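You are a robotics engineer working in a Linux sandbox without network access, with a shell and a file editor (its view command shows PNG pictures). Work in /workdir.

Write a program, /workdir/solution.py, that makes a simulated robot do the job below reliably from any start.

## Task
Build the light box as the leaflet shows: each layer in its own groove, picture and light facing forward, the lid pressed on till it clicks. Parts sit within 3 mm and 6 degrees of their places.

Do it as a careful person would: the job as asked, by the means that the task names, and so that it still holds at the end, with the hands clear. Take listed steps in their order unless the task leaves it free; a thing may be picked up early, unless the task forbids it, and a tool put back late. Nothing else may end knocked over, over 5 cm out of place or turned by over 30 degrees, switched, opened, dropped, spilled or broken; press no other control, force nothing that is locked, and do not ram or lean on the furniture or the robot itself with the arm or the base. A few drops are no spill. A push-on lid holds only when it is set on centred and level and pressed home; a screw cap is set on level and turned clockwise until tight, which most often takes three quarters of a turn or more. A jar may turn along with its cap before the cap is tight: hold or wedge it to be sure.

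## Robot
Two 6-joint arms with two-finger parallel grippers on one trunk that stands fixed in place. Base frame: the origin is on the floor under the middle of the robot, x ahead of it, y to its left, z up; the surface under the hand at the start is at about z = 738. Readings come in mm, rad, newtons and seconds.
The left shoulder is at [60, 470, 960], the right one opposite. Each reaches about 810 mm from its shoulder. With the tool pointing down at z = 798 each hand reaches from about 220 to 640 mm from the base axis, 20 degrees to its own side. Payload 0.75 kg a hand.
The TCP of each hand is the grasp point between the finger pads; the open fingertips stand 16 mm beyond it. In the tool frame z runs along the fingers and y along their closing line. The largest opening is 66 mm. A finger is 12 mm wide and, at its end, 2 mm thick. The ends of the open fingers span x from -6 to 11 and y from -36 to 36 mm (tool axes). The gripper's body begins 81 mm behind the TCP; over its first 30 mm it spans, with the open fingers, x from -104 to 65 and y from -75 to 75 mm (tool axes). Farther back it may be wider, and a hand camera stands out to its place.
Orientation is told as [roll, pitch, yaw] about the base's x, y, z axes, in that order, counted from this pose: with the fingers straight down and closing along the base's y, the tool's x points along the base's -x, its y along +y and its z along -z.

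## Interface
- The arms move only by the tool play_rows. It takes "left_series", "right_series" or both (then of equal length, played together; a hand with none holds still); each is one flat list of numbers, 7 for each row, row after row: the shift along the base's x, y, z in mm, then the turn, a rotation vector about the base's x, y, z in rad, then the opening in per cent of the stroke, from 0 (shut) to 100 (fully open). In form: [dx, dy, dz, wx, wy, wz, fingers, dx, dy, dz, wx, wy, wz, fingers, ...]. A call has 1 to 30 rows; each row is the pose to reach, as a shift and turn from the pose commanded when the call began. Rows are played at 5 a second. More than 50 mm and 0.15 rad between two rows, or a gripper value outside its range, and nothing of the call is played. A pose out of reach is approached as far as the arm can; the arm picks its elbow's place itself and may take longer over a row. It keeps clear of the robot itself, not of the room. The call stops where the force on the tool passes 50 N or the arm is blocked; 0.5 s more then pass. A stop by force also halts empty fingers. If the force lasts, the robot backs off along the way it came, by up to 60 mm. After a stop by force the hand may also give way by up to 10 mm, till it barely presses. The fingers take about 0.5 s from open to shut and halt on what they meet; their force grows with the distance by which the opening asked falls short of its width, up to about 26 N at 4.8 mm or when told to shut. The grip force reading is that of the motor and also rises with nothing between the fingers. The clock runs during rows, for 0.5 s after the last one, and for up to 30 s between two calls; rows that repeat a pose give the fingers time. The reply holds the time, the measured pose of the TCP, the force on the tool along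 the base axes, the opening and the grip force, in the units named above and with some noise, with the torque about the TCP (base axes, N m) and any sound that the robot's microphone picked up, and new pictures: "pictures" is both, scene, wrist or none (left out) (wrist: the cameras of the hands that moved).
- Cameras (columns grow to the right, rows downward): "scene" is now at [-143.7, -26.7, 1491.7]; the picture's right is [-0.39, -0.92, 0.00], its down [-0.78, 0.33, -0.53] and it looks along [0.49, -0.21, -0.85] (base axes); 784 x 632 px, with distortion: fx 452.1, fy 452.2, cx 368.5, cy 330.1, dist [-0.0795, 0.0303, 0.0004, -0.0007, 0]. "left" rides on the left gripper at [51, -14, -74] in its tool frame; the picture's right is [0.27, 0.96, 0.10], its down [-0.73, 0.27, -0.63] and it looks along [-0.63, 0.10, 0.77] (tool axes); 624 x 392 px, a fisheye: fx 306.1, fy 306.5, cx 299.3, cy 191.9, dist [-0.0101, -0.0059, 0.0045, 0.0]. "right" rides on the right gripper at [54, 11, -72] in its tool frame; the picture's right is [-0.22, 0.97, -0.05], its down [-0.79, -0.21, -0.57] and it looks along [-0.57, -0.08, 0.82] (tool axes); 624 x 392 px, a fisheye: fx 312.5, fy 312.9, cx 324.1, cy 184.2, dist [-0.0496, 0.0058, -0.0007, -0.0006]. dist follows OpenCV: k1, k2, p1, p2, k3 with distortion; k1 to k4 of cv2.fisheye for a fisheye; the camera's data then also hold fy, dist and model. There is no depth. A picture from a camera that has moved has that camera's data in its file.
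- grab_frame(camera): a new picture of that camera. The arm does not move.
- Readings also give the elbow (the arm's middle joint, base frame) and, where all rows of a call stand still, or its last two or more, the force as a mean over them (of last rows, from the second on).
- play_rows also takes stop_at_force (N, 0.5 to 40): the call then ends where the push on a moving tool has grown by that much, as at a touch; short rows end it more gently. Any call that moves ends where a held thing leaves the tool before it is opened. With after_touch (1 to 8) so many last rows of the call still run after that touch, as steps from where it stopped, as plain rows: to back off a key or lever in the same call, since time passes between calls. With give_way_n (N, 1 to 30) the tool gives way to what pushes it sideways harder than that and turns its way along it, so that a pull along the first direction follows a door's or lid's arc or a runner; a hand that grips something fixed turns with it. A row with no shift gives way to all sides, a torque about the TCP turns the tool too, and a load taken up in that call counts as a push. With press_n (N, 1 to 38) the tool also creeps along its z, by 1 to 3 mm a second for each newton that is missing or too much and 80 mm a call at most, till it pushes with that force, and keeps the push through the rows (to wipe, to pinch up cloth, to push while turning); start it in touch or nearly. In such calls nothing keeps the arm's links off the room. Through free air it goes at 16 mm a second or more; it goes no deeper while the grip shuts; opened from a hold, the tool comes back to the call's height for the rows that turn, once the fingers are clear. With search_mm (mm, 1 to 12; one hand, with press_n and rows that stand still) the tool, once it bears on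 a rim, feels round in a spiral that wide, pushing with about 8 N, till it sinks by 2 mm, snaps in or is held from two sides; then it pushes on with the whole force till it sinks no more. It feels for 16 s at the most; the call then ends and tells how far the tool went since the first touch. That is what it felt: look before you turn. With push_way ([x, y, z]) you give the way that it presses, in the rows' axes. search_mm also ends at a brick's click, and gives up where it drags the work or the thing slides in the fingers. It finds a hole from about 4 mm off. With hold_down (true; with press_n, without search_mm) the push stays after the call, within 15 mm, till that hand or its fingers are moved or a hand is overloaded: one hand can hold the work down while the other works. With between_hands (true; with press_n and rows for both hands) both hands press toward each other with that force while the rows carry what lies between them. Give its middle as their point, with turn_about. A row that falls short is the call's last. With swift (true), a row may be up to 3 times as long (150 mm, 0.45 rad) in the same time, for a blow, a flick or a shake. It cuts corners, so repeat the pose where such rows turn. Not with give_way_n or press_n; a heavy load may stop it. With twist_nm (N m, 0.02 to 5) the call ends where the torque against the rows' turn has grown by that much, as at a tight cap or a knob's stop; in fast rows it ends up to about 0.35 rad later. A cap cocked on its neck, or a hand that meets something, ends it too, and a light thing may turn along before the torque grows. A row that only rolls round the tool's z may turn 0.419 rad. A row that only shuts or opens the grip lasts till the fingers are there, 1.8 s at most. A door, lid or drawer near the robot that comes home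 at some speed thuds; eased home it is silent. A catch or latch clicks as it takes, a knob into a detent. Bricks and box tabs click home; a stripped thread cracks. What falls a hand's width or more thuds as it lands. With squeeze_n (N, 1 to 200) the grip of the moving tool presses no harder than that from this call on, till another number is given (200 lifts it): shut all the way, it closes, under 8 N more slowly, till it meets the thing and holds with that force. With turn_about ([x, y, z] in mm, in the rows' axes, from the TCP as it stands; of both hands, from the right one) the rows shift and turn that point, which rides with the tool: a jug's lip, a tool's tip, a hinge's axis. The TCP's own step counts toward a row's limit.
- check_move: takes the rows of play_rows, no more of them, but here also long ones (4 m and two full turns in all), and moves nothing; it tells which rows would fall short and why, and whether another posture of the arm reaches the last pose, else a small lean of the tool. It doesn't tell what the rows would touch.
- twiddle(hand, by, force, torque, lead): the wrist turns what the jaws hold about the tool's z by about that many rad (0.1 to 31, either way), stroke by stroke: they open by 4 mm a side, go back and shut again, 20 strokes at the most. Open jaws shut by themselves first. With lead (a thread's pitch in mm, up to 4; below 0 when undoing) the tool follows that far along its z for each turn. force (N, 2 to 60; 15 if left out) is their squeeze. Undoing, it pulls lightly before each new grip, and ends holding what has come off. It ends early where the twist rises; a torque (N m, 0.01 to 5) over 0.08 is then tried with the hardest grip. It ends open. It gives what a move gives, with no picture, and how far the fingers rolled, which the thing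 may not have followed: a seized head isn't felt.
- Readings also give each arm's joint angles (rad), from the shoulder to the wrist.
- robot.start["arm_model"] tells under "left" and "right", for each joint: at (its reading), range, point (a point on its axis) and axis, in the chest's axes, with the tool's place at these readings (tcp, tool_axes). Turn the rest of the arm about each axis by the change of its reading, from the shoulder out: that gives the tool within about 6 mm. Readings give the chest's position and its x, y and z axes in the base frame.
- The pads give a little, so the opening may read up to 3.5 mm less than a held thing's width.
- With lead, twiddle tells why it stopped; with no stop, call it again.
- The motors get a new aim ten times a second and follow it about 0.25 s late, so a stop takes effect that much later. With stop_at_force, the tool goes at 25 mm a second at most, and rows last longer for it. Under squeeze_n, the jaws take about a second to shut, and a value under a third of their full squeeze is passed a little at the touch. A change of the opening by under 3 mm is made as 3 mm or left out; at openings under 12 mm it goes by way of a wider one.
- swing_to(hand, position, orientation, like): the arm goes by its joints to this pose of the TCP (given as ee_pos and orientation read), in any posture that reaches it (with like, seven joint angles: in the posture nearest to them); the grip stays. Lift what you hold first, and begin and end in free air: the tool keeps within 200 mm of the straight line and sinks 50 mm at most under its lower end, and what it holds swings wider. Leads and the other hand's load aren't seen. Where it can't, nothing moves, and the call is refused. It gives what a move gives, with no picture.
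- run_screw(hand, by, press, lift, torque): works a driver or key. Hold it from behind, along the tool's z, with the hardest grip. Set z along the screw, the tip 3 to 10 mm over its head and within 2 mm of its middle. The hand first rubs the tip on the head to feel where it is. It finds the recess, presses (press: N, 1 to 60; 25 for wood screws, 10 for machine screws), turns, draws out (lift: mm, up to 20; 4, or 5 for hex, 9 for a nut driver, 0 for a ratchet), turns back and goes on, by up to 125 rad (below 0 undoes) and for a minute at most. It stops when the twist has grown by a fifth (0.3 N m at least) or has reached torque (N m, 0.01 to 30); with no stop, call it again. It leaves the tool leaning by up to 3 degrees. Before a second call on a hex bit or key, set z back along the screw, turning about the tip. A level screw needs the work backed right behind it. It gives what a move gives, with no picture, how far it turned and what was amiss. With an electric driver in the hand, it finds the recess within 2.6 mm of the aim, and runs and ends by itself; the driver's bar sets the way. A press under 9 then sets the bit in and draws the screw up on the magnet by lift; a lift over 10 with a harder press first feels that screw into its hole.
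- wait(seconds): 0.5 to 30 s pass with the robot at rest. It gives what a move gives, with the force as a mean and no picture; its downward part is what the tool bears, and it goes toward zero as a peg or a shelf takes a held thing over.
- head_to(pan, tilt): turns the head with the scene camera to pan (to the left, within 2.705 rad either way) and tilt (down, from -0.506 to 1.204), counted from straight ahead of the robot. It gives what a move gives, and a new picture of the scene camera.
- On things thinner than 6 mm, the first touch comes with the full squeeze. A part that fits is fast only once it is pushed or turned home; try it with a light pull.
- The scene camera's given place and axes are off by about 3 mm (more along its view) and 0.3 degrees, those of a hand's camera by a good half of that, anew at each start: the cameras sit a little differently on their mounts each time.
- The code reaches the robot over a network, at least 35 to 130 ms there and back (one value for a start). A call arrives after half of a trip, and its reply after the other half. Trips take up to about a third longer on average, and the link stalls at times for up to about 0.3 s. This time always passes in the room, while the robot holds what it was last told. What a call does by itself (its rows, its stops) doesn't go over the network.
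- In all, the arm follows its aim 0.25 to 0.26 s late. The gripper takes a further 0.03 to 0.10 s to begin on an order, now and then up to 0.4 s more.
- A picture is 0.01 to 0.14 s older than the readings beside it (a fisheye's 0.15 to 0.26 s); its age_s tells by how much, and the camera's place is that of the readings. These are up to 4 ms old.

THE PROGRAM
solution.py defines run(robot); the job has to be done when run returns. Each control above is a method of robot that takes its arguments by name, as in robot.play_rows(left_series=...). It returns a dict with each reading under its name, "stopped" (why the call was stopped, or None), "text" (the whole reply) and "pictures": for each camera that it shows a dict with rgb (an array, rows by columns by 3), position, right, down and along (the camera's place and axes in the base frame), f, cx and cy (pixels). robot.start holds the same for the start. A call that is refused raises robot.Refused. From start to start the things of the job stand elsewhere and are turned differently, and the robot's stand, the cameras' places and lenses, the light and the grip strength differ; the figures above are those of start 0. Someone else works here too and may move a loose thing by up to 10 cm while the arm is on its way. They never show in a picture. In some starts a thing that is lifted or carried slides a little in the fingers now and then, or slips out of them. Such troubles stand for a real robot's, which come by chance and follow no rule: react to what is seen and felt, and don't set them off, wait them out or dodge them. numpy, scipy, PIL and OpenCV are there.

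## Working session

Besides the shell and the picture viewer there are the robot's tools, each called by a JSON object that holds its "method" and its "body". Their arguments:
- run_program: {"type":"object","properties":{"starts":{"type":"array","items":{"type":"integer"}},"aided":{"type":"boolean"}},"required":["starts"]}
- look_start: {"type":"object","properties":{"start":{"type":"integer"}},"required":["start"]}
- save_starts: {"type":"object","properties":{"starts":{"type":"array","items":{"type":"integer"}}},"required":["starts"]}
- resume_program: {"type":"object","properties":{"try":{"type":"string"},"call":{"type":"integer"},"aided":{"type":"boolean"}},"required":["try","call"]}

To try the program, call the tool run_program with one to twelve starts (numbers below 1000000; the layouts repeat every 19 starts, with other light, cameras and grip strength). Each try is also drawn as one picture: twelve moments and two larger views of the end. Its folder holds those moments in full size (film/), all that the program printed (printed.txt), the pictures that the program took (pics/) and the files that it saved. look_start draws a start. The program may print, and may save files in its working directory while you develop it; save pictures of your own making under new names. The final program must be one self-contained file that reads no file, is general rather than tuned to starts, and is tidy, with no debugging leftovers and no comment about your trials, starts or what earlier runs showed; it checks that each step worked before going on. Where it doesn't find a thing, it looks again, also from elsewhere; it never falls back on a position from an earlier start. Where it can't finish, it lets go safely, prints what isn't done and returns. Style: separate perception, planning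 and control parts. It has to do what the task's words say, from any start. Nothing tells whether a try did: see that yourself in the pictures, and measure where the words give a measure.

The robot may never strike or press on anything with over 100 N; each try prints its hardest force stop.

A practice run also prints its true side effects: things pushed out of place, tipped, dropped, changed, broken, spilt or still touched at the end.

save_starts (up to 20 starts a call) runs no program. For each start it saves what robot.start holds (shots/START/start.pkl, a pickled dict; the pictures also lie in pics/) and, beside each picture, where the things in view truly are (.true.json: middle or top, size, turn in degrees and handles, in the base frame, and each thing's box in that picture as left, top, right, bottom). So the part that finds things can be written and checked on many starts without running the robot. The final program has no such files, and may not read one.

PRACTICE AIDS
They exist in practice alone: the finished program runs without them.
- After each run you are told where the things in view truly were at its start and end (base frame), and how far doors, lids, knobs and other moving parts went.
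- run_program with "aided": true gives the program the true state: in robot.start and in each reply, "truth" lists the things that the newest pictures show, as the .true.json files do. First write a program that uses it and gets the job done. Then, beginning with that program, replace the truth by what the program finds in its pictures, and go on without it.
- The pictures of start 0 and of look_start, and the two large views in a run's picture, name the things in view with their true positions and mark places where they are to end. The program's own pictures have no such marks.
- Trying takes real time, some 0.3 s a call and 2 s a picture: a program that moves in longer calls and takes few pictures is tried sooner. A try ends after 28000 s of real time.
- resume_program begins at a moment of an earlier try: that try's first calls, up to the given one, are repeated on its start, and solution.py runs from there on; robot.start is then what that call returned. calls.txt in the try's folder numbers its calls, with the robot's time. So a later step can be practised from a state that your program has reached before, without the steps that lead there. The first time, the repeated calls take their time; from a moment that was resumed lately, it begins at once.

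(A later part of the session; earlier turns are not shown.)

```bash
cd /workdir && python3 -c "
import json,pickle,numpy as np
names=['light panel','night sky layer','hill layer','fir tree layer','stag layer','clear pane','light box lid','light box leaflet']
for i in range(20):
    T={}
    for c in ['scene','left','right']:
        for o in json.load(open(f'shots/{i}/pics/000_{c}.true.json'))['things']: T[o['name']]=o
    c=T['light box case'];s=T['grey project board']['size'][0]/802
    a=np.radians(c['yaw']+90);R=np.array([[np.cos(a),np.sin(a)],[-np.sin(a),np.cos(a)]])
    out=f'{i:2d} s={s:.3f} c={int(c[\"centre\"][0])},{int(c[\"centre\"][1])} y={int(c[\"yaw\"]+90)} z={int(c[\"foot_top_z\"][0])}|'
    for n in names:
        if n not in T: out+=' none';continue
        o=T[n];p=R@(np.array(o['centre'][:2])-c['centre'][:2])/s
        out+=f' {p[0]:.0f},{p[1]:.0f},{(o[\"yaw\"]-c[\"yaw\"]+90)%360-90:.0f};'
    print(out)
"
python3 -c "
import cv2,numpy as np
im=cv2.imread('/workdir/shots/0/pics/000_right.png')[::-1,::-1]
cv2.imwrite('/workdir/tmp/a.png',cv2.resize(im,None,fx=2.5,fy=2.5,interpolation=cv2.INTER_CUBIC))
"
```

```text
 0 s=1.000 c=408,-254 y=-15 z=747| 51,222,186; -29,-295,0; 76,-180,0; -132,181,1; -34,296,0; -128,-182,0; -131,-13,189; 284,-188,6;
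 1 s=0.996 c=508,-77 y=1 z=753| 60,217,182; -31,-296,0; 74,-182,0; -130,182,0; -30,297,0; -130,-181,0; -125,4,180; none
 2 s=1.022 c=487,66 y=12 z=747| 75,220,180; -29,-297,0; 76,-181,1; -132,181,0; -33,296,0; -115,-175,-2; -132,11,190; 254,-168,3;
 3 s=0.973 c=524,-186 y=-6 z=751| 77,220,180; -27,-295,0; 78,-181,0; -127,182,0; -30,297,0; -128,-181,0; -145,-18,187; none
 4 s=1.035 c=508,-5 y=7 z=742| 52,221,184; -33,-296,0; 73,-181,0; -129,182,0; -29,297,0; -129,-181,0; -139,53,-84; none
 5 s=0.976 c=433,-168 y=-4 z=739| 77,220,180; -29,-296,0; 77,-181,0; -127,182,0; -25,296,0; -130,-181,0; -139,2,180; 288,-148,-9;
 6 s=1.000 c=436,-107 y=-13 z=748| 78,219,180; -33,-296,0; 73,-182,0; -129,183,-1; -29,296,0; -130,-181,0; -126,-7,5; 274,-141,-2;
 7 s=1.017 c=450,-197 y=-14 z=754| 75,220,180; -25,-296,0; 79,-180,0; -129,181,1; -29,296,0; -129,-182,0; -129,8,176; 294,-116,7;
 8 s=0.990 c=536,-22 y=6 z=754| 76,221,180; -26,-296,0; 77,-181,0; -127,182,0; -27,296,0; -129,-181,0; -124,14,191; none
 9 s=0.991 c=485,-105 y=2 z=744| 75,220,180; -25,-296,0; 76,-180,0; -131,181,1; -28,296,0; -127,-181,0; -138,-0,180; 289,-164,3;
10 s=1.022 c=460,-168 y=-7 z=745| 78,219,180; -33,-296,0; 74,-182,0; -130,182,0; -29,296,0; -129,-180,0; -112,2,176; 271,-93,2;
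11 s=0.994 c=450,-210 y=-3 z=742| 78,220,180; -28,-296,0; 77,-181,-1; -125,183,0; -25,296,0; -129,-180,0; -155,-1,181; none
12 s=1.006 c=445,-257 y=-15 z=742| 75,220,180; -25,-297,0; 79,-182,0; -129,181,0; -28,295,0; -127,-182,0; -127,13,197; 257,-159,0;
13 s=1.045 c=580,16 y=10 z=753| 78,220,180; -28,-296,0; 77,-182,0; -127,183,0; -26,296,0; -129,-175,0; -145,6,157; none
14 s=0.991 c=509,13 y=10 z=758| 75,220,180; -29,-296,0; 76,-180,1; -132,181,1; -29,296,0; -126,-183,0; -138,-1,180; none
15 s=0.980 c=459,-142 y=-14 z=754| 77,220,180; -27,-296,0; 78,-181,0; -126,182,0; -30,296,0; -129,-180,0; -128,-4,188; 267,-166,-4;
16 s=1.011 c=555,-90 y=-2 z=740| 76,219,180; -26,-296,0; 78,-181,0; -127,182,0; -26,296,0; -130,-182,0; -137,12,14; none
17 s=1.024 c=410,-207 y=-13 z=745| 60,216,182; -29,-296,0; 76,-182,-1; -126,182,-1; -24,296,0; -132,-181,0; -128,7,184; 274,-125,-1;Traceback (most recent call last):
  File "<string>", line 8, in <module>
    c=T['light box case'];s=T['grey project board']['size'][0]/802
      ~^^^^^^^^^^^^^^^^^^
KeyError: 'light box case'
```

View /workdir/tmp/a.png

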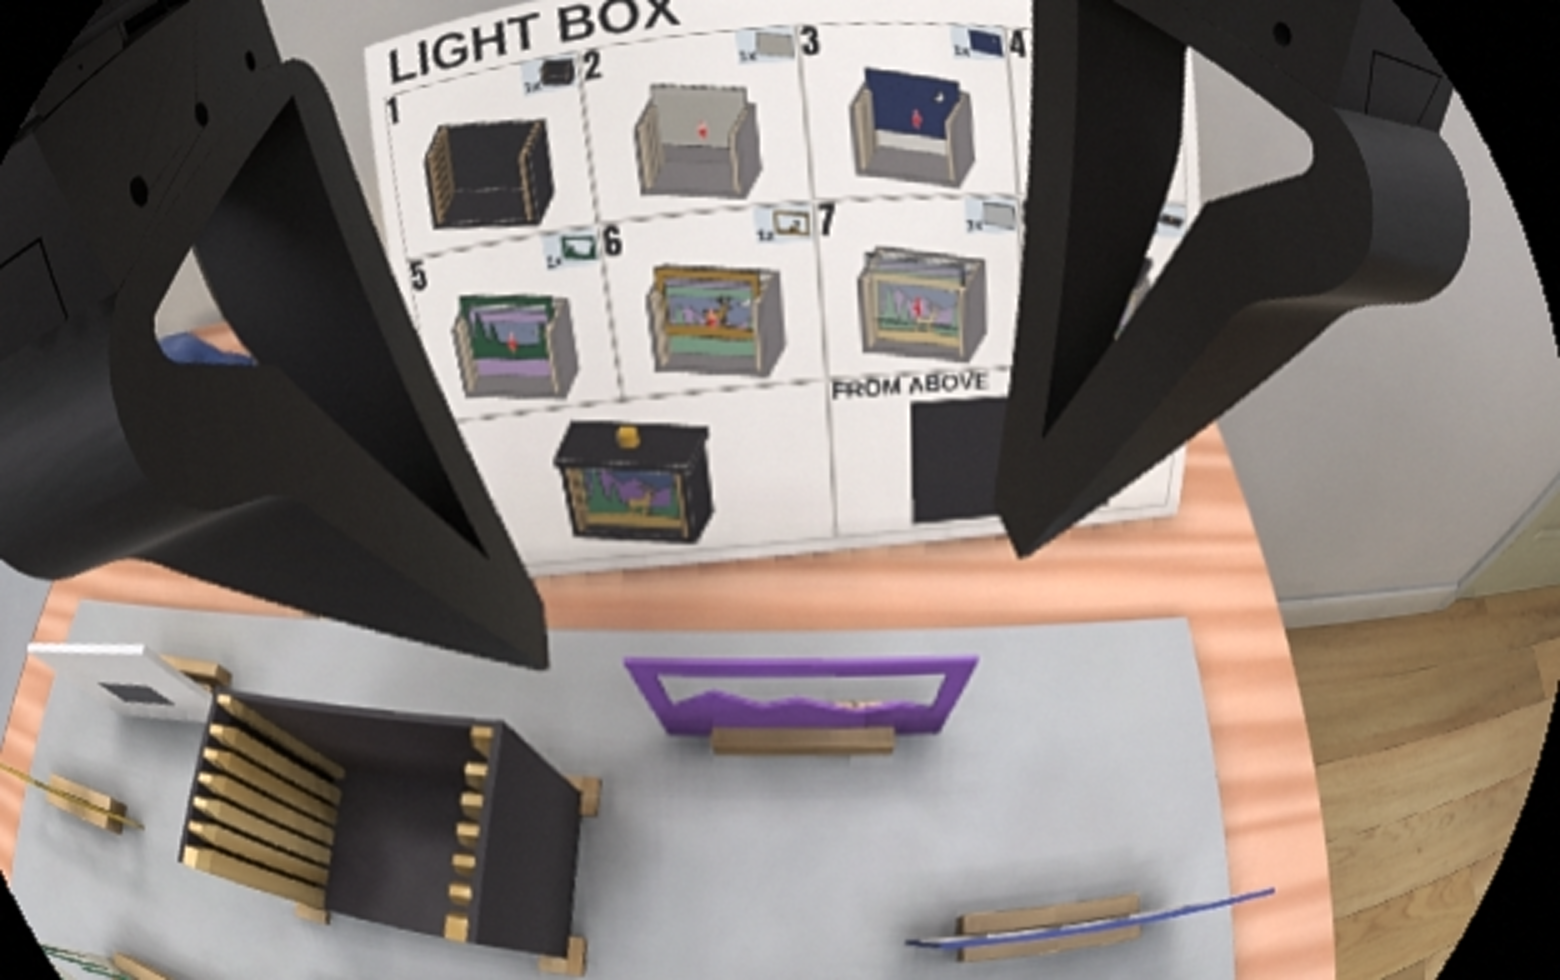

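```bash
cd /workdir && cat > tmp/summ.py <<'E'
import json,pickle,numpy as np,sys
names=['light panel','night sky layer','hill layer','fir tree layer','stag layer','clear pane','light box lid','light box leaflet']
for i in map(int,sys.argv[1:]):
    T={}
    for c in ['scene','left','right']:
        for o in json.load(open(f'shots/{i}/pics/000_{c}.true.json'))['things']: T[o['name']]=o
    if 'light box case' not in T: print(i,'nocase',{k:v['centre'] for k,v in T.items() if k in names});continue
    c=T['light box case'];s=T['grey project board']['size'][0]/802
    a=np.radians(c['yaw']+90);R=np.array([[np.cos(a),np.sin(a)],[-np.sin(a),np.cos(a)]])
    out=f'{i:2d} s={s:.3f} c={int(c["centre"][0])},{int(c["centre"][1])} y={int(c["yaw"]+90)} z={int(c["foot_top_z"][0])}|'
    for n in names:
        if n not in T: out+=' none';continue
        o=T[n];p=R@(np.array(o['centre'][:2])-c['centre'][:2])/s
        out+=f' {p[0]:.0f},{p[1]:.0f},{(o["yaw"]-c["yaw"]+90)%360-90:.0f};'
    print(out)
E
python3 tmp/summ.py 0 18 19
python3 -c "
import pickle,numpy as np
from scipy.spatial.transform import Rotation as Ro
np.set_printoptions(precision=2,suppress=True,linewidth=200)
for i in range(20):
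    d=pickle.load(open(f'shots/{i}/start.pkl','rb'));s=f'{i:2d} '
    for h in ['left','right']:
        R=Ro.from_euler('xyz',d[h+'_orientation']).as_matrix()@np.diag([-1,1,-1]);p=d['pictures'][h]
        s+=f\"{(R.T@(p['position']-d[h+'_ee_pos'])).round(0)} {R.T@p['along']} {(R.T@p['right'])[0]:.2f} f{p['f']:.0f} {p['model'][0]} | \"
    print(s,d['pictures']['scene']['f'])
"
```

```text
 0 s=1.000 c=408,-254 y=-15 z=747| 51,222,186; -29,-295,0; 76,-180,0; -132,181,1; -34,296,0; -128,-182,0; -131,-13,189; 284,-188,6;
18 nocase {'fir tree layer': [359.0, 88.0, 796.0], 'light panel': [550.0, 168.0, 796.0], 'stag layer': [431.0, 219.0, 796.0], 'hill layer': [632.0, -218.0, 796.0], 'clear pane': [438.0, -260.0, 796.0], 'night sky layer': [554.0, -350.0, 796.0], 'light box lid': [396.0, -87.0, 761.0]}
19 s=1.000 c=408,-253 y=-15 z=747| 52,221,186; -28,-296,0; 77,-181,0; -132,180,1; -34,295,0; -127,-183,0; -131,-14,189; 285,-188,6;
 0 [ 51. -13. -74.] [-0.63  0.1   0.77] 0.27 f306 f | [ 55.  12. -72.] [-0.57 -0.08  0.82] -0.22 f312 f |  452.1
 1 [ 51. -19. -71.] [-0.57  0.21  0.79] 0.27 f336 f | [ 47.  10. -70.] [-0.53 -0.16  0.83] -0.26 f315 f |  396.7
 2 [ 42. -16. -70.] [-0.61  0.21  0.77] 0.33 f343 f | [ 53.  18. -70.] [-0.54 -0.15  0.83] -0.27 f340 f |  345.4
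 3 [ 53. -10. -70.] [-0.61  0.17  0.77] 0.28 f332 f | [ 49.  10. -73.] [-0.62 -0.23  0.75] -0.29 f316 f |  314.5
 4 [ 52. -12. -74.] [-0.51  0.16  0.84] 0.33 f333 f | [ 48.  18. -75.] [-0.63 -0.18  0.75] -0.31 f339 f |  327.2
 5 [ 49. -15. -75.] [-0.63  0.22  0.75] 0.25 f325 f | [ 52.   9. -71.] [-0.62 -0.1   0.78] -0.17 f326 f |  335.4
 6 [ 46.  -8. -70.] [-0.61  0.13  0.78] 0.23 f319 f | [ 55.  15. -74.] [-0.55 -0.19  0.82] -0.27 f311 f |  343.7
 7 [ 49. -18. -72.] [-0.6   0.18  0.78] 0.29 f342 f | [ 48.  17. -74.] [-0.5  -0.16  0.85] -0.25 f331 f |  394.3
 8 [ 55. -13. -75.] [-0.64  0.16  0.75] 0.22 f334 f | [ 55.  13. -74.] [-0.53 -0.13  0.84] -0.28 f319 f |  325.8
 9 [ 51. -16. -70.] [-0.63  0.15  0.76] 0.24 f335 f | [ 57.  12. -73.] [-0.63 -0.14  0.77] -0.23 f341 f |  359.4
10 [ 46. -17. -75.] [-0.6   0.22  0.77] 0.25 f324 f | [ 49.   9. -72.] [-0.63 -0.18  0.76] -0.29 f297 f |  377.2
11 [ 44. -14. -72.] [-0.64  0.18  0.75] 0.29 f339 f | [ 50.  11. -71.] [-0.61 -0.1   0.78] -0.16 f336 f |  402.3
12 [ 46. -12. -73.] [-0.54  0.12  0.83] 0.29 f327 f | [ 53.  13. -75.] [-0.53 -0.15  0.84] -0.24 f332 f |  426.5
13 [ 53.  -9. -76.] [-0.57  0.15  0.81] 0.30 f298 f | [ 56.  15. -75.] [-0.5  -0.18  0.85] -0.26 f333 f |  421.7
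14 [ 49. -13. -75.] [-0.57  0.13  0.81] 0.22 f307 f | [ 48.  15. -69.] [-0.61 -0.16  0.78] -0.23 f314 f |  435.6
15 [ 54. -16. -74.] [-0.54  0.1   0.83] 0.24 f338 f | [ 44.  16. -71.] [-0.51 -0.1   0.85] -0.24 f314 f |  379.5
16 [ 52.  -9. -73.] [-0.59  0.11  0.8 ] 0.27 f311 f | [ 51.   9. -72.] [-0.62 -0.21  0.76] -0.23 f303 f |  375.2
17 [ 56.  -8. -75.] [-0.52  0.1   0.85] 0.23 f324 f | [ 50.  11. -75.] [-0.58 -0.09  0.81] -0.15 f338 f |  368.6
18 [ 49. -11. -75.] [-0.5   0.17  0.85] 0.21 f331 f | [ 55.  17. -73.] [-0.54 -0.09  0.84] -0.20 f327 f |  418.6
19 [ 45. -18. -71.] [-0.52  0.12  0.84] 0.20 f327 f | [ 45.  18. -69.] [-0.6  -0.2   0.77] -0.34 f340 f |  357.3
```

View /workdir/tmp/m4.png

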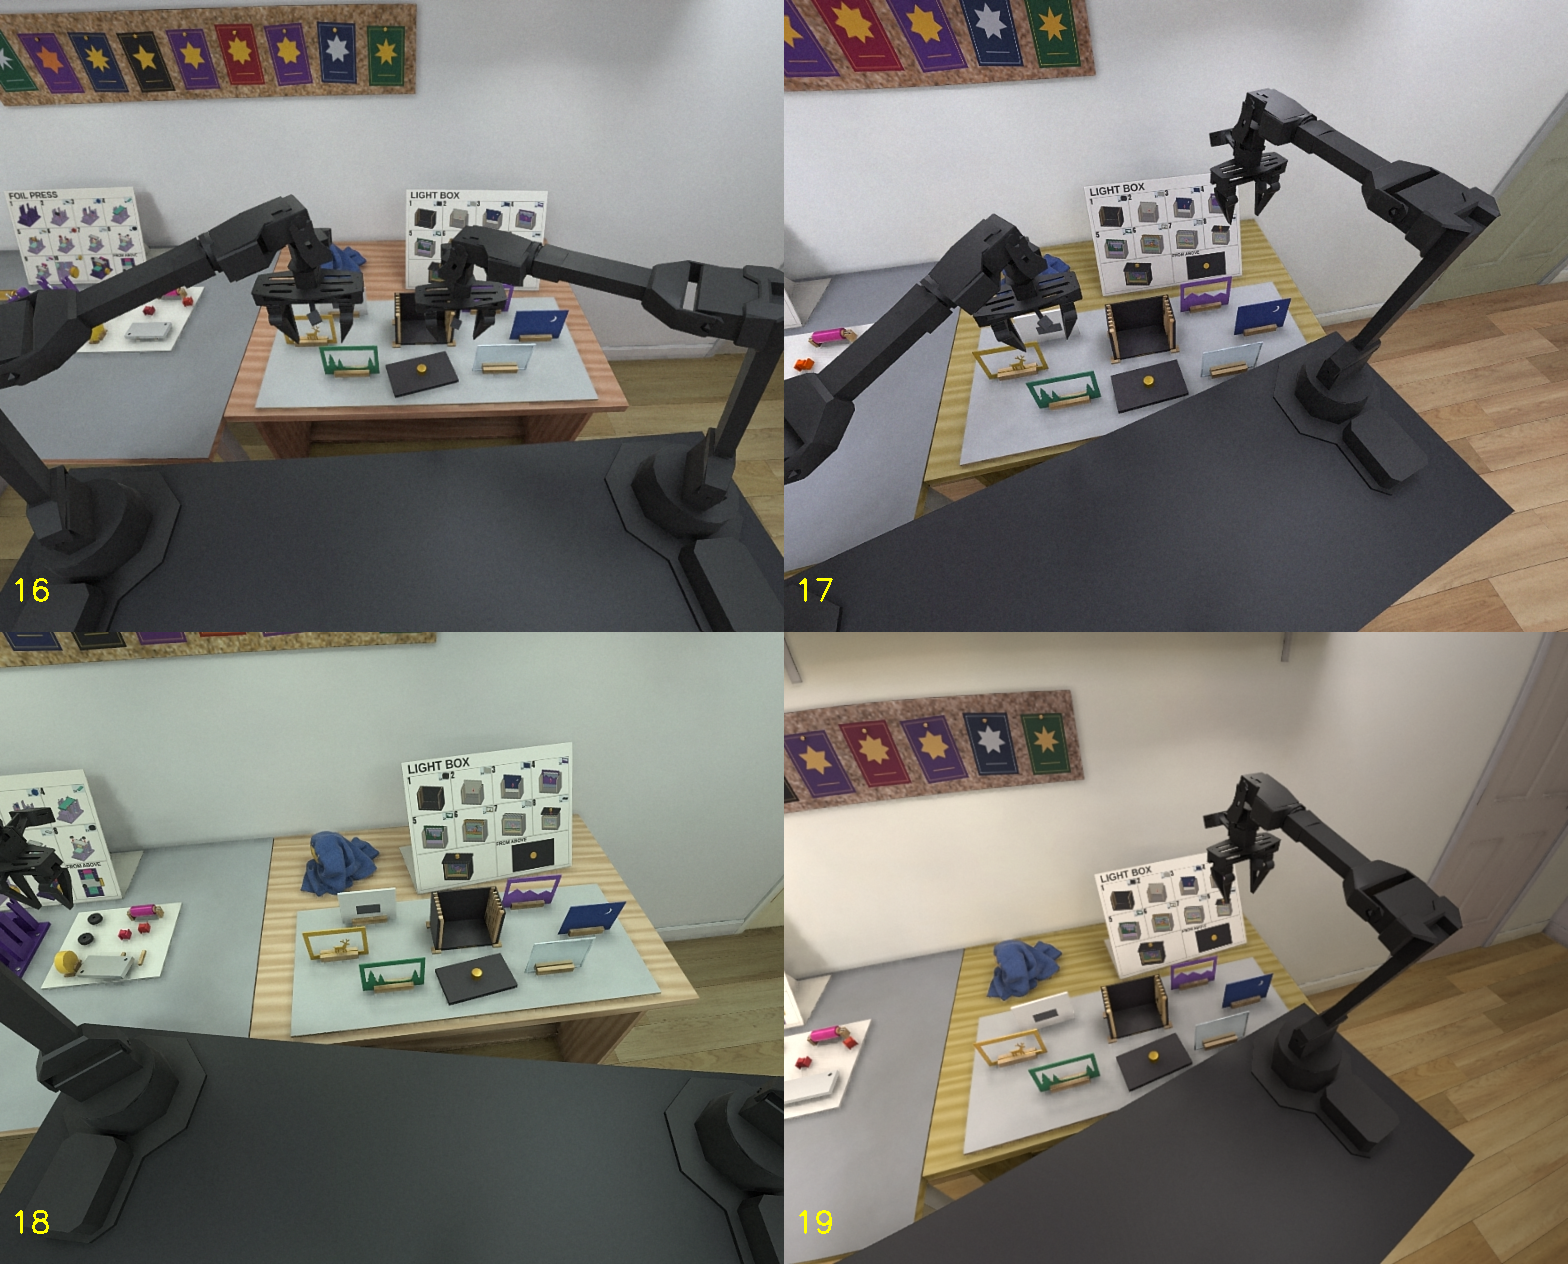

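```bash
cd /workdir
cat > tmp/feas.py <<'E'
import json,numpy as np
names=['light panel','night sky layer','hill layer','fir tree layer','stag layer','clear pane']
for i in range(19):
    T={}
    for c in ['scene','left','right']:
        for o in json.load(open(f'shots/{i}/pics/000_{c}.true.json'))['things']: T[o['name']]=o
    s=T['hill layer']['size'][0]/134
    if 'light box case' not in T:
        a=np.radians(T['hill layer']['yaw']+90);R=np.array([[np.cos(a),np.sin(a)],[-np.sin(a),np.cos(a)]])
        T['light box case']=dict(centre=list(np.array(T['hill layer']['centre'][:2])-R.T@np.array([76,-181])*s),yaw=T['hill layer']['yaw'],foot_top_z=[T['hill layer']['foot_top_z'][0],T['hill layer']['foot_top_z'][0]+112*s])
    c=T['light box case']
    a=np.radians(c['yaw']+90);R=np.array([[np.cos(a),np.sin(a)],[-np.sin(a),np.cos(a)]])
    sh={h:R@(np.array([60,y])-c['centre'][:2]) for h,y in (('L',470),('R',-470))}
    def minlean(h,u,v,z,off):
        sg=np.sign(sh[h][1])
        for al in range(-60,95,5):
            r=np.radians(al);o=off*np.clip(al/30,-1,1)
            w=np.array([u-sh[h][0],v+sg*(o+200*np.sin(r))-sh[h][1],z+200*np.cos(r)-960])
            if np.linalg.norm(w)<595: return f'{al:3d}'
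        return '  x'
    out=f'{i:2d} L{sh["L"].round().astype(int)} R{sh["R"].round().astype(int)}'
    for k,n in enumerate(names):
        p=R@(np.array(T[n]['centre'][:2])-c['centre'][:2]);z=T[n]['foot_top_z'][1]
        out+=' |'+n[:2]
        for h in 'LR':
            out+=f' {minlean(h,*p,z,45)}/{minlean(h,28-12*k,0,c["foot_top_z"][1]+100*s+8,45).strip():3s}'
    print(out)
E
python3 tmp/feas.py
```

```text
 0 L[-524  609] R[-280 -299] |li   x/x    10/-45 |ni   x/x   -60/-50 |hi   x/x   -60/-55 |fi   0/x   -15/-60 |st   0/x    15/-60 |cl   x/x   -60/-60
 1 L[-438  555] R[-455 -385] |li  10/55    x/25  |ni   x/50  -60/20  |hi   x/50  -10/15  |fi -25/45   20/15  |st -35/40    x/10  |cl  70/35  -60/5  
 2 L[-334  484] R[-529 -436] |li -35/15    x/75  |ni   x/15  -45/65  |hi   x/10    x/55  |fi -60/10   45/50  |st -60/5     x/45  |cl  25/5   -35/35 
 3 L[-530  604] R[-432 -331] |li   x/x     x/5   |ni   x/x   -60/0   |hi   x/x   -30/0   |fi   5/x     5/-5  |st   5/x    45/-5  |cl   x/x   -60/-10
 4 L[-387  526] R[-501 -407] |li -15/30    x/45  |ni   x/30  -60/40  |hi   x/25   20/35  |fi -50/25   30/30  |st -60/25    x/25  |cl  45/20  -60/25 
 5 L[-417  610] R[-351 -327] |li  15/65   30/-15 |ni   x/60  -60/-20 |hi   x/55  -60/-20 |fi -15/50   -5/-25 |st -25/50   30/-25 |cl   x/45  -60/-30
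 6 L[-496  478] R[-285 -438] |li  25/60   50/0   |ni   x/55  -60/-5  |hi   x/50  -60/-5  |fi -35/45   15/-5  |st -40/40   50/-10 |cl  50/35  -60/-10
 7 L[-540  553] R[-312 -359] |li   x/x    30/-15 |ni   x/x   -60/-15 |hi   x/x   -60/-20 |fi -10/x     0/-20 |st  -5/x    30/-20 |cl   x/90  -60/-25
 8 L[-422  539] R[-520 -396] |li   5/45    x/55  |ni   x/40  -60/50  |hi   x/40    x/40  |fi -30/35   30/35  |st -50/30    x/30  |cl  55/30  -60/25 
 9 L[-405  589] R[-437 -350] |li  10/55    x/10  |ni   x/50  -60/5   |hi   x/45  -25/5   |fi -20/45   10/0   |st -35/40   60/0   |cl   x/35  -60/-5 
10 L[-475  584] R[-360 -348] |li  35/x    45/-10 |ni   x/x   -60/-10 |hi   x/75  -60/-15 |fi -15/70    0/-15 |st -20/60   35/-15 |cl   x/55  -60/-20
11 L[-425  659] R[-376 -280] |li  30/x    25/-20 |ni   x/x   -60/-25 |hi   x/x   -60/-25 |fi  -5/75  -10/-30 |st -10/70   25/-35 |cl   x/65  -60/-40
12 L[-560  603] R[-317 -305] |li   x/x    20/-30 |ni   x/x   -60/-30 |hi   x/x   -60/-35 |fi   5/x   -10/-40 |st  15/x    20/-45 |cl   x/x   -60/-50
13 L[-433  537] R[-596 -388] |li  10/50    x/x   |ni   x/45  -15/x   |hi   x/45    x/x   |fi -35/40   55/x   |st -50/35    x/90  |cl  55/30  -35/70 
14 L[-363  528] R[-526 -398] |li -15/30    x/60  |ni   x/25  -60/55  |hi   x/25    x/45  |fi -50/20   30/40  |st -60/20    x/35  |cl  40/20  -60/30 
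15 L[-535  497] R[-308 -415] |li   x/x    45/-5  |ni   x/x   -60/-5  |hi   x/x   -55/-5  |fi -20/70   10/-10 |st -15/65   45/-10 |cl   x/55  -60/-10
16 L[-514  542] R[-481 -397] |li   x/x     x/30  |ni   x/x   -60/30  |hi   x/x    10/25  |fi -15/75   25/20  |st -15/65    x/20  |cl   x/60  -60/15 
17 L[-493  581] R[-282 -335] |li  35/x    20/-25 |ni   x/x   -60/-30 |hi   x/x   -60/-30 |fi -10/80   -5/-35 |st -15/70   25/-40 |cl   x/65  -60/-40
18 L[-342  615] R[-538 -305] |li   0/45    x/50  |ni   x/40  -60/40  |hi   x/40    x/30  |fi -20/35   15/25  |st -40/35    x/20  |cl   x/30  -60/15 
```

```bash
mkdir -p /workdir/src && cd /workdir && cat > src/kin.py <<'E'
import numpy as np
import cv2
from scipy.spatial.transform import Rotation

# ---------------------------------------------------------------- geometry

def rot(vector):
    """Rotation matrix of a rotation vector."""
    return cv2.Rodrigues(np.asarray(vector, float))[0]


def rotvec(matrix):
    return Rotation.from_matrix(matrix).as_rotvec()


def pose(R=None, p=(0, 0, 0)):
    T = np.eye(4)
    if R is not None:
        T[:3, :3] = R
    T[:3, 3] = p
    return T


def inv(T):
    return pose(T[:3, :3].T, -T[:3, :3].T @ T[:3, 3])


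def apply(T, points):
    return np.asarray(points, float) @ T[:3, :3].T + T[:3, 3]


def unit(v):
    v = np.asarray(v, float)
    return v / np.maximum(np.linalg.norm(v, axis=-1, keepdims=True), 1e-12)


def rx(a):
    c, s = np.cos(a), np.sin(a)
    return np.array([[1, 0, 0], [0, c, -s], [0, s, c]])


def ry(a):
    c, s = np.cos(a), np.sin(a)
    return np.array([[c, 0, s], [0, 1, 0], [-s, 0, c]])


def rz(a):
    c, s = np.cos(a), np.sin(a)
    return np.array([[c, -s, 0], [s, c, 0], [0, 0, 1]])


FINGERS_DOWN = np.diag([-1.0, 1.0, -1.0])


def read_pose(reply, side):
    R = Rotation.from_euler("xyz", reply[side + "_orientation"]).as_matrix() @ FINGERS_DOWN
    return pose(R, reply[side + "_ee_pos"])


class Kinematics:
    """Closed-form model of one arm. Joints: waist, shoulder, elbow, forearm roll, wrist pitch, wrist roll."""

    def __init__(self, start, side):
        model = start["arm_model"][side]
        used = [0, 1, 3, 4, 5, 6]
        point, axis = np.array(model["point"]), np.array(model["axis"])
        at = np.array(model["at"])
        upper, fore = point[3] - point[1], point[5] - point[3]
        hand = np.array(model["tcp"]) - point[5]
        self.shoulder = point[1] + start["chest position"]
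        self.upper, self.fore, self.hand = (np.linalg.norm(v) for v in (upper, fore, hand))
        self.crank = np.arccos(upper[2] / self.upper) * np.sign(np.cross(axis[1], [0, 0, 1]) @ upper) - at[1]
        self.sign = np.sign([axis[0, 2], 1, 1, axis[4] @ fore, 1, axis[6] @ hand])
        self.low, self.high = np.array(model["range"])[used].T
        self.used = used

    def joints(self, reading):
        return np.array(reading)[self.used] * self.sign

    def links(self, q):
        """Elbow point, wrist point and tool pose."""
        waist = rz(q[0])
        elbow = self.shoulder + waist @ ry(q[1] + self.crank)[:, 2] * self.upper
        forearm = waist @ ry(q[1] + q[2])
        wrist = elbow + forearm[:, 2] * self.fore
        R = forearm @ rz(q[3]) @ ry(q[4]) @ rz(q[5])
        return elbow, wrist, pose(R, wrist + R[:, 2] * self.hand)

    def forward(self, q):
        return self.links(q)[2]

    def stretch(self, T):
        """Distance from the shoulder to the wrist."""
        return np.linalg.norm(T[:3, 3] - T[:3, 2] * self.hand - self.shoulder)

    def inverse(self, T, spare=0.0, margin=0.0):
        """Joints for a tool pose (elbow up, wrist bent down), or None."""
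        w = T[:3, 3] - T[:3, 2] * self.hand - self.shoulder
        d = np.linalg.norm(w)
        if not 120 < d < self.upper + self.fore - spare:
            return None
        a, b = self.upper, self.fore
        slope = np.arctan2(np.hypot(w[0], w[1]), w[2])
        q0 = np.arctan2(w[1], w[0])
        q1 = slope - np.arccos((a * a + d * d - b * b) / (2 * a * d)) - self.crank
        q2 = slope + np.arccos((b * b + d * d - a * a) / (2 * b * d)) - q1
        M = (rz(q0) @ ry(q1 + q2)).T @ T[:3, :3]
        q = np.array([q0, q1, q2, np.arctan2(M[1, 2], M[0, 2]), np.arccos(np.clip(M[2, 2], -1, 1)),
                      np.arctan2(M[2, 1], -M[2, 0])])
        return q if np.all(q > self.low + margin) and np.all(q < self.high - margin) else None
E
cat > tmp/t1.py <<'E'
import sys,pickle;sys.path.insert(0,'src')
from kin import *
np.set_printoptions(precision=3,suppress=True,linewidth=200)
for i in [0,1,5,8]:
    d=pickle.load(open(f'shots/{i}/start.pkl','rb'))
    for h in ['left','right']:
        k=Kinematics(d,h);q=k.joints(d[h+'_joint angles']);T=read_pose(d,h);F=k.forward(q)
        print(k.upper,k.fore,k.hand,k.crank,k.sign,F[:3,3]-T[:3,3],rotvec(F[:3,:3].T@T[:3,:3]),k.inverse(T)-q)
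E
python3 tmp/t1.py
cat > src/exp1.py <<'E'
import pickle
class Arm:
    def __init__(s, robot, side):
        s.robot,s.side=robot,side; s.kin=Kinematics(robot.start,side)
        s.cmd=read_pose(robot.start,side); s.grip=100; s.last=robot.start
    def rows(s,poses,grip,**kw):
        for i in range(0,len(poses),30):
            ch=poses[i:i+30]; ser=[]
            for T in ch: ser+=[*(T[:3,3]-s.cmd[:3,3]),*rotvec(T[:3,:3]@s.cmd[:3,:3].T),grip]
            k=dict(kw)
            if i+30<len(poses): k.pop('pictures',None)
            s.last=s.robot.play_rows(**{s.side+'_series':[float(x) for x in ser]},**k)
            s.cmd=ch[-1]; s.grip=grip
            LOG.append(dict(side=s.side,cmd=s.cmd,r=s.last))
            M=read_pose(s.last,s.side)
            print(len(LOG)-1,s.side[0],'t',s.last['time'],'cmd',s.cmd[:3,3].round(1),'err',(M[:3,3]-s.cmd[:3,3]).round(1),np.degrees(rotvec(M[:3,:3]@s.cmd[:3,:3].T)).round(1),'F',s.last[s.side+'_wrist_force'],'g',s.last[s.side+'_grip_width'],s.last[s.side+'_grasp_force'],s.last['stopped'] or '')
        return s.last
    def goto(s,T,grip=None,**kw):
        q0,q1=s.kin.inverse(s.cmd),s.kin.inverse(T)
        if q1 is None: print('unreachable',T[:3,3]); return
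        n=max(1,int(np.ceil(max(np.abs(q1-q0).max()/0.09,np.linalg.norm(T[:3,3]-s.cmd[:3,3])/30))))
        while True:
            P=[s.kin.forward(q0+(q1-q0)*i/n) for i in range(n+1)]
            if all(np.linalg.norm(a[:3,3]-b[:3,3])<45 and np.linalg.norm(rotvec(a[:3,:3].T@b[:3,:3]))<0.13 for a,b in zip(P,P[1:])): break
            n+=1
        P=P[1:]
        while len(P)>15:
            s.rows(P[:15],s.grip if grip is None else grip); P=P[15:]
        return s.rows(P+[T]*2,s.grip if grip is None else grip,**kw)
    def line(s,T,grip=None,step=20,hold=2,**kw):
        d=T[:3,3]-s.cmd[:3,3]; w=rotvec(T[:3,:3]@s.cmd[:3,:3].T)
        n=max(1,int(np.ceil(max(np.linalg.norm(d)/step,np.linalg.norm(w)/0.08))))
        P=[pose(rot(w*i/n)@s.cmd[:3,:3],s.cmd[:3,3]+d*i/n) for i in range(1,n+1)]
        return s.rows(P+[T]*hold,s.grip if grip is None else grip,**kw)
LOG=[]
def save():
    pickle.dump(LOG,open('log.pkl','wb'))
def truth(r,name):
    t=r['truth']
    if isinstance(t,dict): t=t.get('things',t)
    for o in t:
        if o['name']==name: return o
def toolR(yaw,lean,roll=0):
    # yaw: direction of tool +x (camera side); lean>0: camera on top
    return rz(np.radians(yaw)+np.pi)@FINGERS_DOWN@rx(np.radians(roll))@ry(np.radians(lean))
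E
cat > src/run1.py <<'E'
def run(robot):
    LOG.append(dict(side='right',cmd=None,r=robot.start))
    print(str(robot.start['truth'])[:600])
    c=truth(robot.start,'light box case')
    C=pose(rz(np.radians(c['yaw']+90)),[c['centre'][0],c['centre'][1],c['foot_top_z'][0]])
    A=Arm(robot,'right')
    try:
        V=[(0,0,220,90,35,0),(0,-30,160,90,35,0),(0,0,160,90,20,0),(0,40,150,90,35,0),(-60,0,170,90,35,-20),(50,0,170,90,35,20),
           (0,0,200,0,35,0),(-60,0,160,0,60,0),(-120,0,160,0,75,0),(-90,-40,150,35,70,0),(-70,30,150,-30,60,0),(0,0,200,-90,20,0),(0,-30,150,-90,20,0),(0,0,200,-150,10,0),
           (0,-100,200,-90,20,0),(0,-130,160,0,35,0),(0,-130,150,90,70,0),(-130,0,140,90,35,0),(-130,-60,130,90,60,0),(-130,-180,180,90,35,0),(-130,-180,150,0,35,0),(0,-180,200,0,60,0),(100,-180,220,0,90,0),(76,-180,170,90,35,0)]
        for u,v,w,yaw,lean,roll in V:
            r=A.goto(C@pose(toolR(yaw,lean,roll),[u,v,w]),pictures='wrist')
        print(A.last['text'])
        print(A.last.keys())
        LOG.append(dict(side='right',cmd=None,r=robot.grab_frame(camera='scene')))
        print(LOG[-1]['r'].keys())
    finally: save()
E
cat src/kin.py src/exp1.py src/run1.py > solution.py
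```

```text
305.8216964180273 300.0390141298294 199.7194031635384 0.19593711186326712 [-1.  1.  1. -1.  1. -1.] [-0.257  0.569 -0.25 ] [ 0.    -0.002 -0.   ] [-0.001 -0.001  0.    -0.001 -0.001 -0.001]
305.8904379022005 299.9520961753727 199.70873791599604 0.19601105356456394 [1. 1. 1. 1. 1. 1.] [ 0.447 -0.171  0.092] [-0.001 -0.     0.   ] [ 0.    -0.002  0.002  0.001 -0.001  0.   ]
305.8776879734774 299.92515733095814 199.82104493771422 0.19612899705701986 [-1.  1.  1. -1.  1. -1.] [-0.283  0.1    0.025] [-0.001 -0.001 -0.002] [-0.     0.001 -0.001  0.001 -0.    -0.002]
305.8589544218053 300.0334314705613 199.81533975148153 0.19583829419404225 [1. 1. 1. 1. 1. 1.] [-0.279 -0.042 -0.381] [-0.    -0.002 -0.   ] [ 0.    -0.    -0.001 -0.002 -0.     0.   ]
305.7960921921665 300.05462835957053 199.7211556145217 0.19597424451626888 [-1.  1.  1. -1.  1. -1.] [-0.11   0.379  0.448] [ 0.001 -0.002 -0.002] [-0.001  0.     0.001  0.001 -0.003 -0.003]
305.8235275448898 299.9984499959958 199.7042313021935 0.19595529715925714 [1. 1. 1. 1. 1. 1.] [-0.168  0.2   -0.488] [-0.001 -0.003  0.002] [-0.001 -0.001  0.    -0.    -0.002  0.001]
305.89790780585605 300.02081594449413 199.73284657261559 0.19591004867551537 [-1.  1.  1. -1.  1. -1.] [-0.026 -0.076  0.102] [ 0.001 -0.002 -0.001] [ 0.001 -0.     0.001 -0.002 -0.001  0.001]
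305.80819151880155 299.9909498634917 199.71867714362622 0.1960584516547061 [1. 1. 1. 1. 1. 1.] [-0.308 -0.284 -0.558] [-0.001 -0.003 -0.   ] [ 0.    -0.    -0.002 -0.002 -0.001  0.   ]
```

{"method": "run_program", "body": {"starts": [0], "aided": true}}

```text
start 0: the program ran to its end; ended at 97 s after 35 calls; force stops 0; side effects: none; picture: runs/002_start0/film.png
truly, at the start (base frame, mm): fir tree layer middle [327.0, -45.0, 797.0], turned -104.0 degrees; light panel middle [515.0, -53.0, 797.0], turned 81.0 degrees; stag layer middle [452.0, 41.0, 797.0], turned -105.0 degrees; hill layer middle [435.0, -448.0, 797.0], turned -105.0 degrees; clear pane middle [237.0, -397.0, 797.0], turned -105.0 degrees; night sky layer middle [304.0, -532.0, 797.0], turned -105.0 degrees; light box lid middle [278.0, -233.0, 761.0], turned 84.0 degrees; light box case middle [408.0, -254.0, 803.0], turned -105.0 degrees; light box leaflet middle [634.0, -509.0, 875.0], turned -99.0 degrees; grey project board middle [366.0, -243.0, 751.0], turned -105.0 degrees; hand wheel middle [646.0, 620.0, 774.0], turned 167.0 degrees; top plate middle [620.0, 481.0, 760.0], turned -105.0 degrees; press parts board middle [699.0, 523.0, 756.0], turned -105.0 degrees; black thumb nut middle [730.0, 594.0, 754.0], turned -105.0 degrees; pressure block middle [711.0, 394.0, 758.0], turned -63.0 degrees
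truly, at the end (base frame, mm): fir tree layer middle [327.0, -45.0, 797.0], turned -104.0 degrees; light panel middle [515.0, -52.0, 797.0], turned 81.0 degrees; stag layer middle [452.0, 41.0, 797.0], turned -105.0 degrees; hill layer middle [434.0, -448.0, 797.0], turned -105.0 degrees; clear pane middle [237.0, -396.0, 797.0], turned -105.0 degrees; night sky layer middle [304.0, -530.0, 797.0], turned -105.0 degrees; light box lid middle [278.0, -233.0, 761.0], turned 84.0 degrees; light box leaflet middle [634.0, -509.0, 875.0], turned -99.0 degrees; hand wheel middle [646.0, 620.0, 774.0], turned 167.0 degrees; top plate middle [620.0, 481.0, 760.0], turned -105.0 degrees; light box case middle [408.0, -253.0, 803.0], turned -105.0 degrees; grey project board middle [366.0, -242.0, 751.0], turned -105.0 degrees; press parts board middle [699.0, 523.0, 756.0], turned -105.0 degrees; black thumb nut middle [730.0, 594.0, 754.0], turned -105.0 degrees; pressure block middle [711.0, 394.0, 758.0], turned -63.0 degrees
5.7] g 66.0 0.1 
26 r t 75.6 cmd [ 235.8 -394.2  927. ] err [ 5.9 -0.7 -3.9] [-2.8  1.8 -0. ] F [4.3, 1.6, -8.8] g 66.0 0.1 
27 r t 79.4 cmd [ 182.5 -418.3  879.9] err [ 7.7 -2.9  1.7] [ 0.1 -2.  -0.5] F [9.3, 1.0, -0.3] g 66.0 0.0 
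28 r t 81.6 cmd [ 212.8 -427.5  881.4] err [-18.2  -6.9  -2.9] [ 19.2   3.3 -61.4] F [10.2, 2.8, -0.4] g 66.0 0.1 
29 r t 82.4 cmd [ 235.8 -394.2  897. ] err [-41.  -40.4 -18.5] [  41.1    4.4 -115.8] F [9.5, 4.1, -0.5] g 66.0 0.0 
30 r t 85.5 cmd [ 361.4 -427.9  947. ] err [-44.1 -39.6 -22.2] [ 84.8  -7.2 -87.9] F [-10.8, 0.3, 1.0] g 66.0 0.0 
31 r t 88.5 cmd [ 458.  -453.7  967. ] err [-40.2 -38.5 -15.7] [117.  -16.1 -33.4] F [1.4, 2.9, 4.6] g 66.0 0.1 
32 r t 92.1 cmd [ 345.9 -619.5  905.4] err [-38.3 -37.5 -15.5] [ 40.3 -98.9 -60.4] F [-0.7, -0.9, 2.6] g 66.0 0.1 
33 r t 93.9 cmd [ 344.5 -494.2  860.2] err [ -71.1 -140.5   -2.3] [-39.1 -42.1 -44.8] F [-1.6, -4.0, 4.0] g 66.0 0.0 
34 r t 96.3 cmd [ 434.8 -447.5  917. ] err [ -72.4 -140.5   -5.6] [-43.2  14.  -56.4] F [-10.4, 2.7, -0.5] g 66.0 0.0 
time: 96.3
left_ee_pos: [411.1, 566.9, 1028.2]
left_orientation: [-0.007, 0.033, 0.0]
left_wrist_force: [0.9, -0.4, 0.5]
left_mean force: [0.49, 0.08, 0.81]
left_wrist_torque: [0.06, 0.18, 0.02]
left_grip_width: 66.0
left_grasp_force: 0.1
left_joint angles: [-0.269, 0.044, 0.0, 1.625, -0.002, 1.506, -0.271]
left_elbow: [129.9, 489.0, 1257.0]
right_ee_pos: [362.4, -588.0, 911.4]
right_orientation: [0.316, -0.087, -2.782]
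right_wrist_force: [-10.4, 2.7, -0.5]
right_mean force: [-9.27, 2.3, -0.34]
right_wrist_torque: [-0.08, -0.28, 0.13]
right_grip_width: 66.0
right_grasp_force: 0.0
right_joint angles: [-0.18, -0.038, 0.0, 2.176, -0.391, 0.946, 2.808]
right_elbow: [106.8, -479.0, 1262.0]
right joints allow a turn about the tool's z of: [0.175, -5.76]
chest position: [0.1, 0.1, 959.9]
chest axes: [[1.0, 0.0, 0.0], [0.0, 1.0, 0.0], [0.0, 0.0, 1.0]]
head pan, tilt: [-0.4, 1.014]
dict_keys(['stopped', 'text', 'time', 'left_ee_pos', 'left_orientation', 'left_wrist_force', 'left_mean force', 'left_wrist_torque', 'left_grip_width', 'left_grasp_force', 'left_joint angles', 'left_elbow', 'right_ee_pos', 'right_orientation', 'right_wrist_force', 'right_mean force', 'right_wrist_torque', 'right_grip_width', 'right_grasp_force', 'right_joint angles', 'right_elbow', "right joints allow a turn about the tool's z of", 'chest position', 'chest axes', 'head pan, tilt', 'truth', 'pictures'])
dict_keys(['stopped', 'text', 'taken', 'truth', 'pictures'])
```

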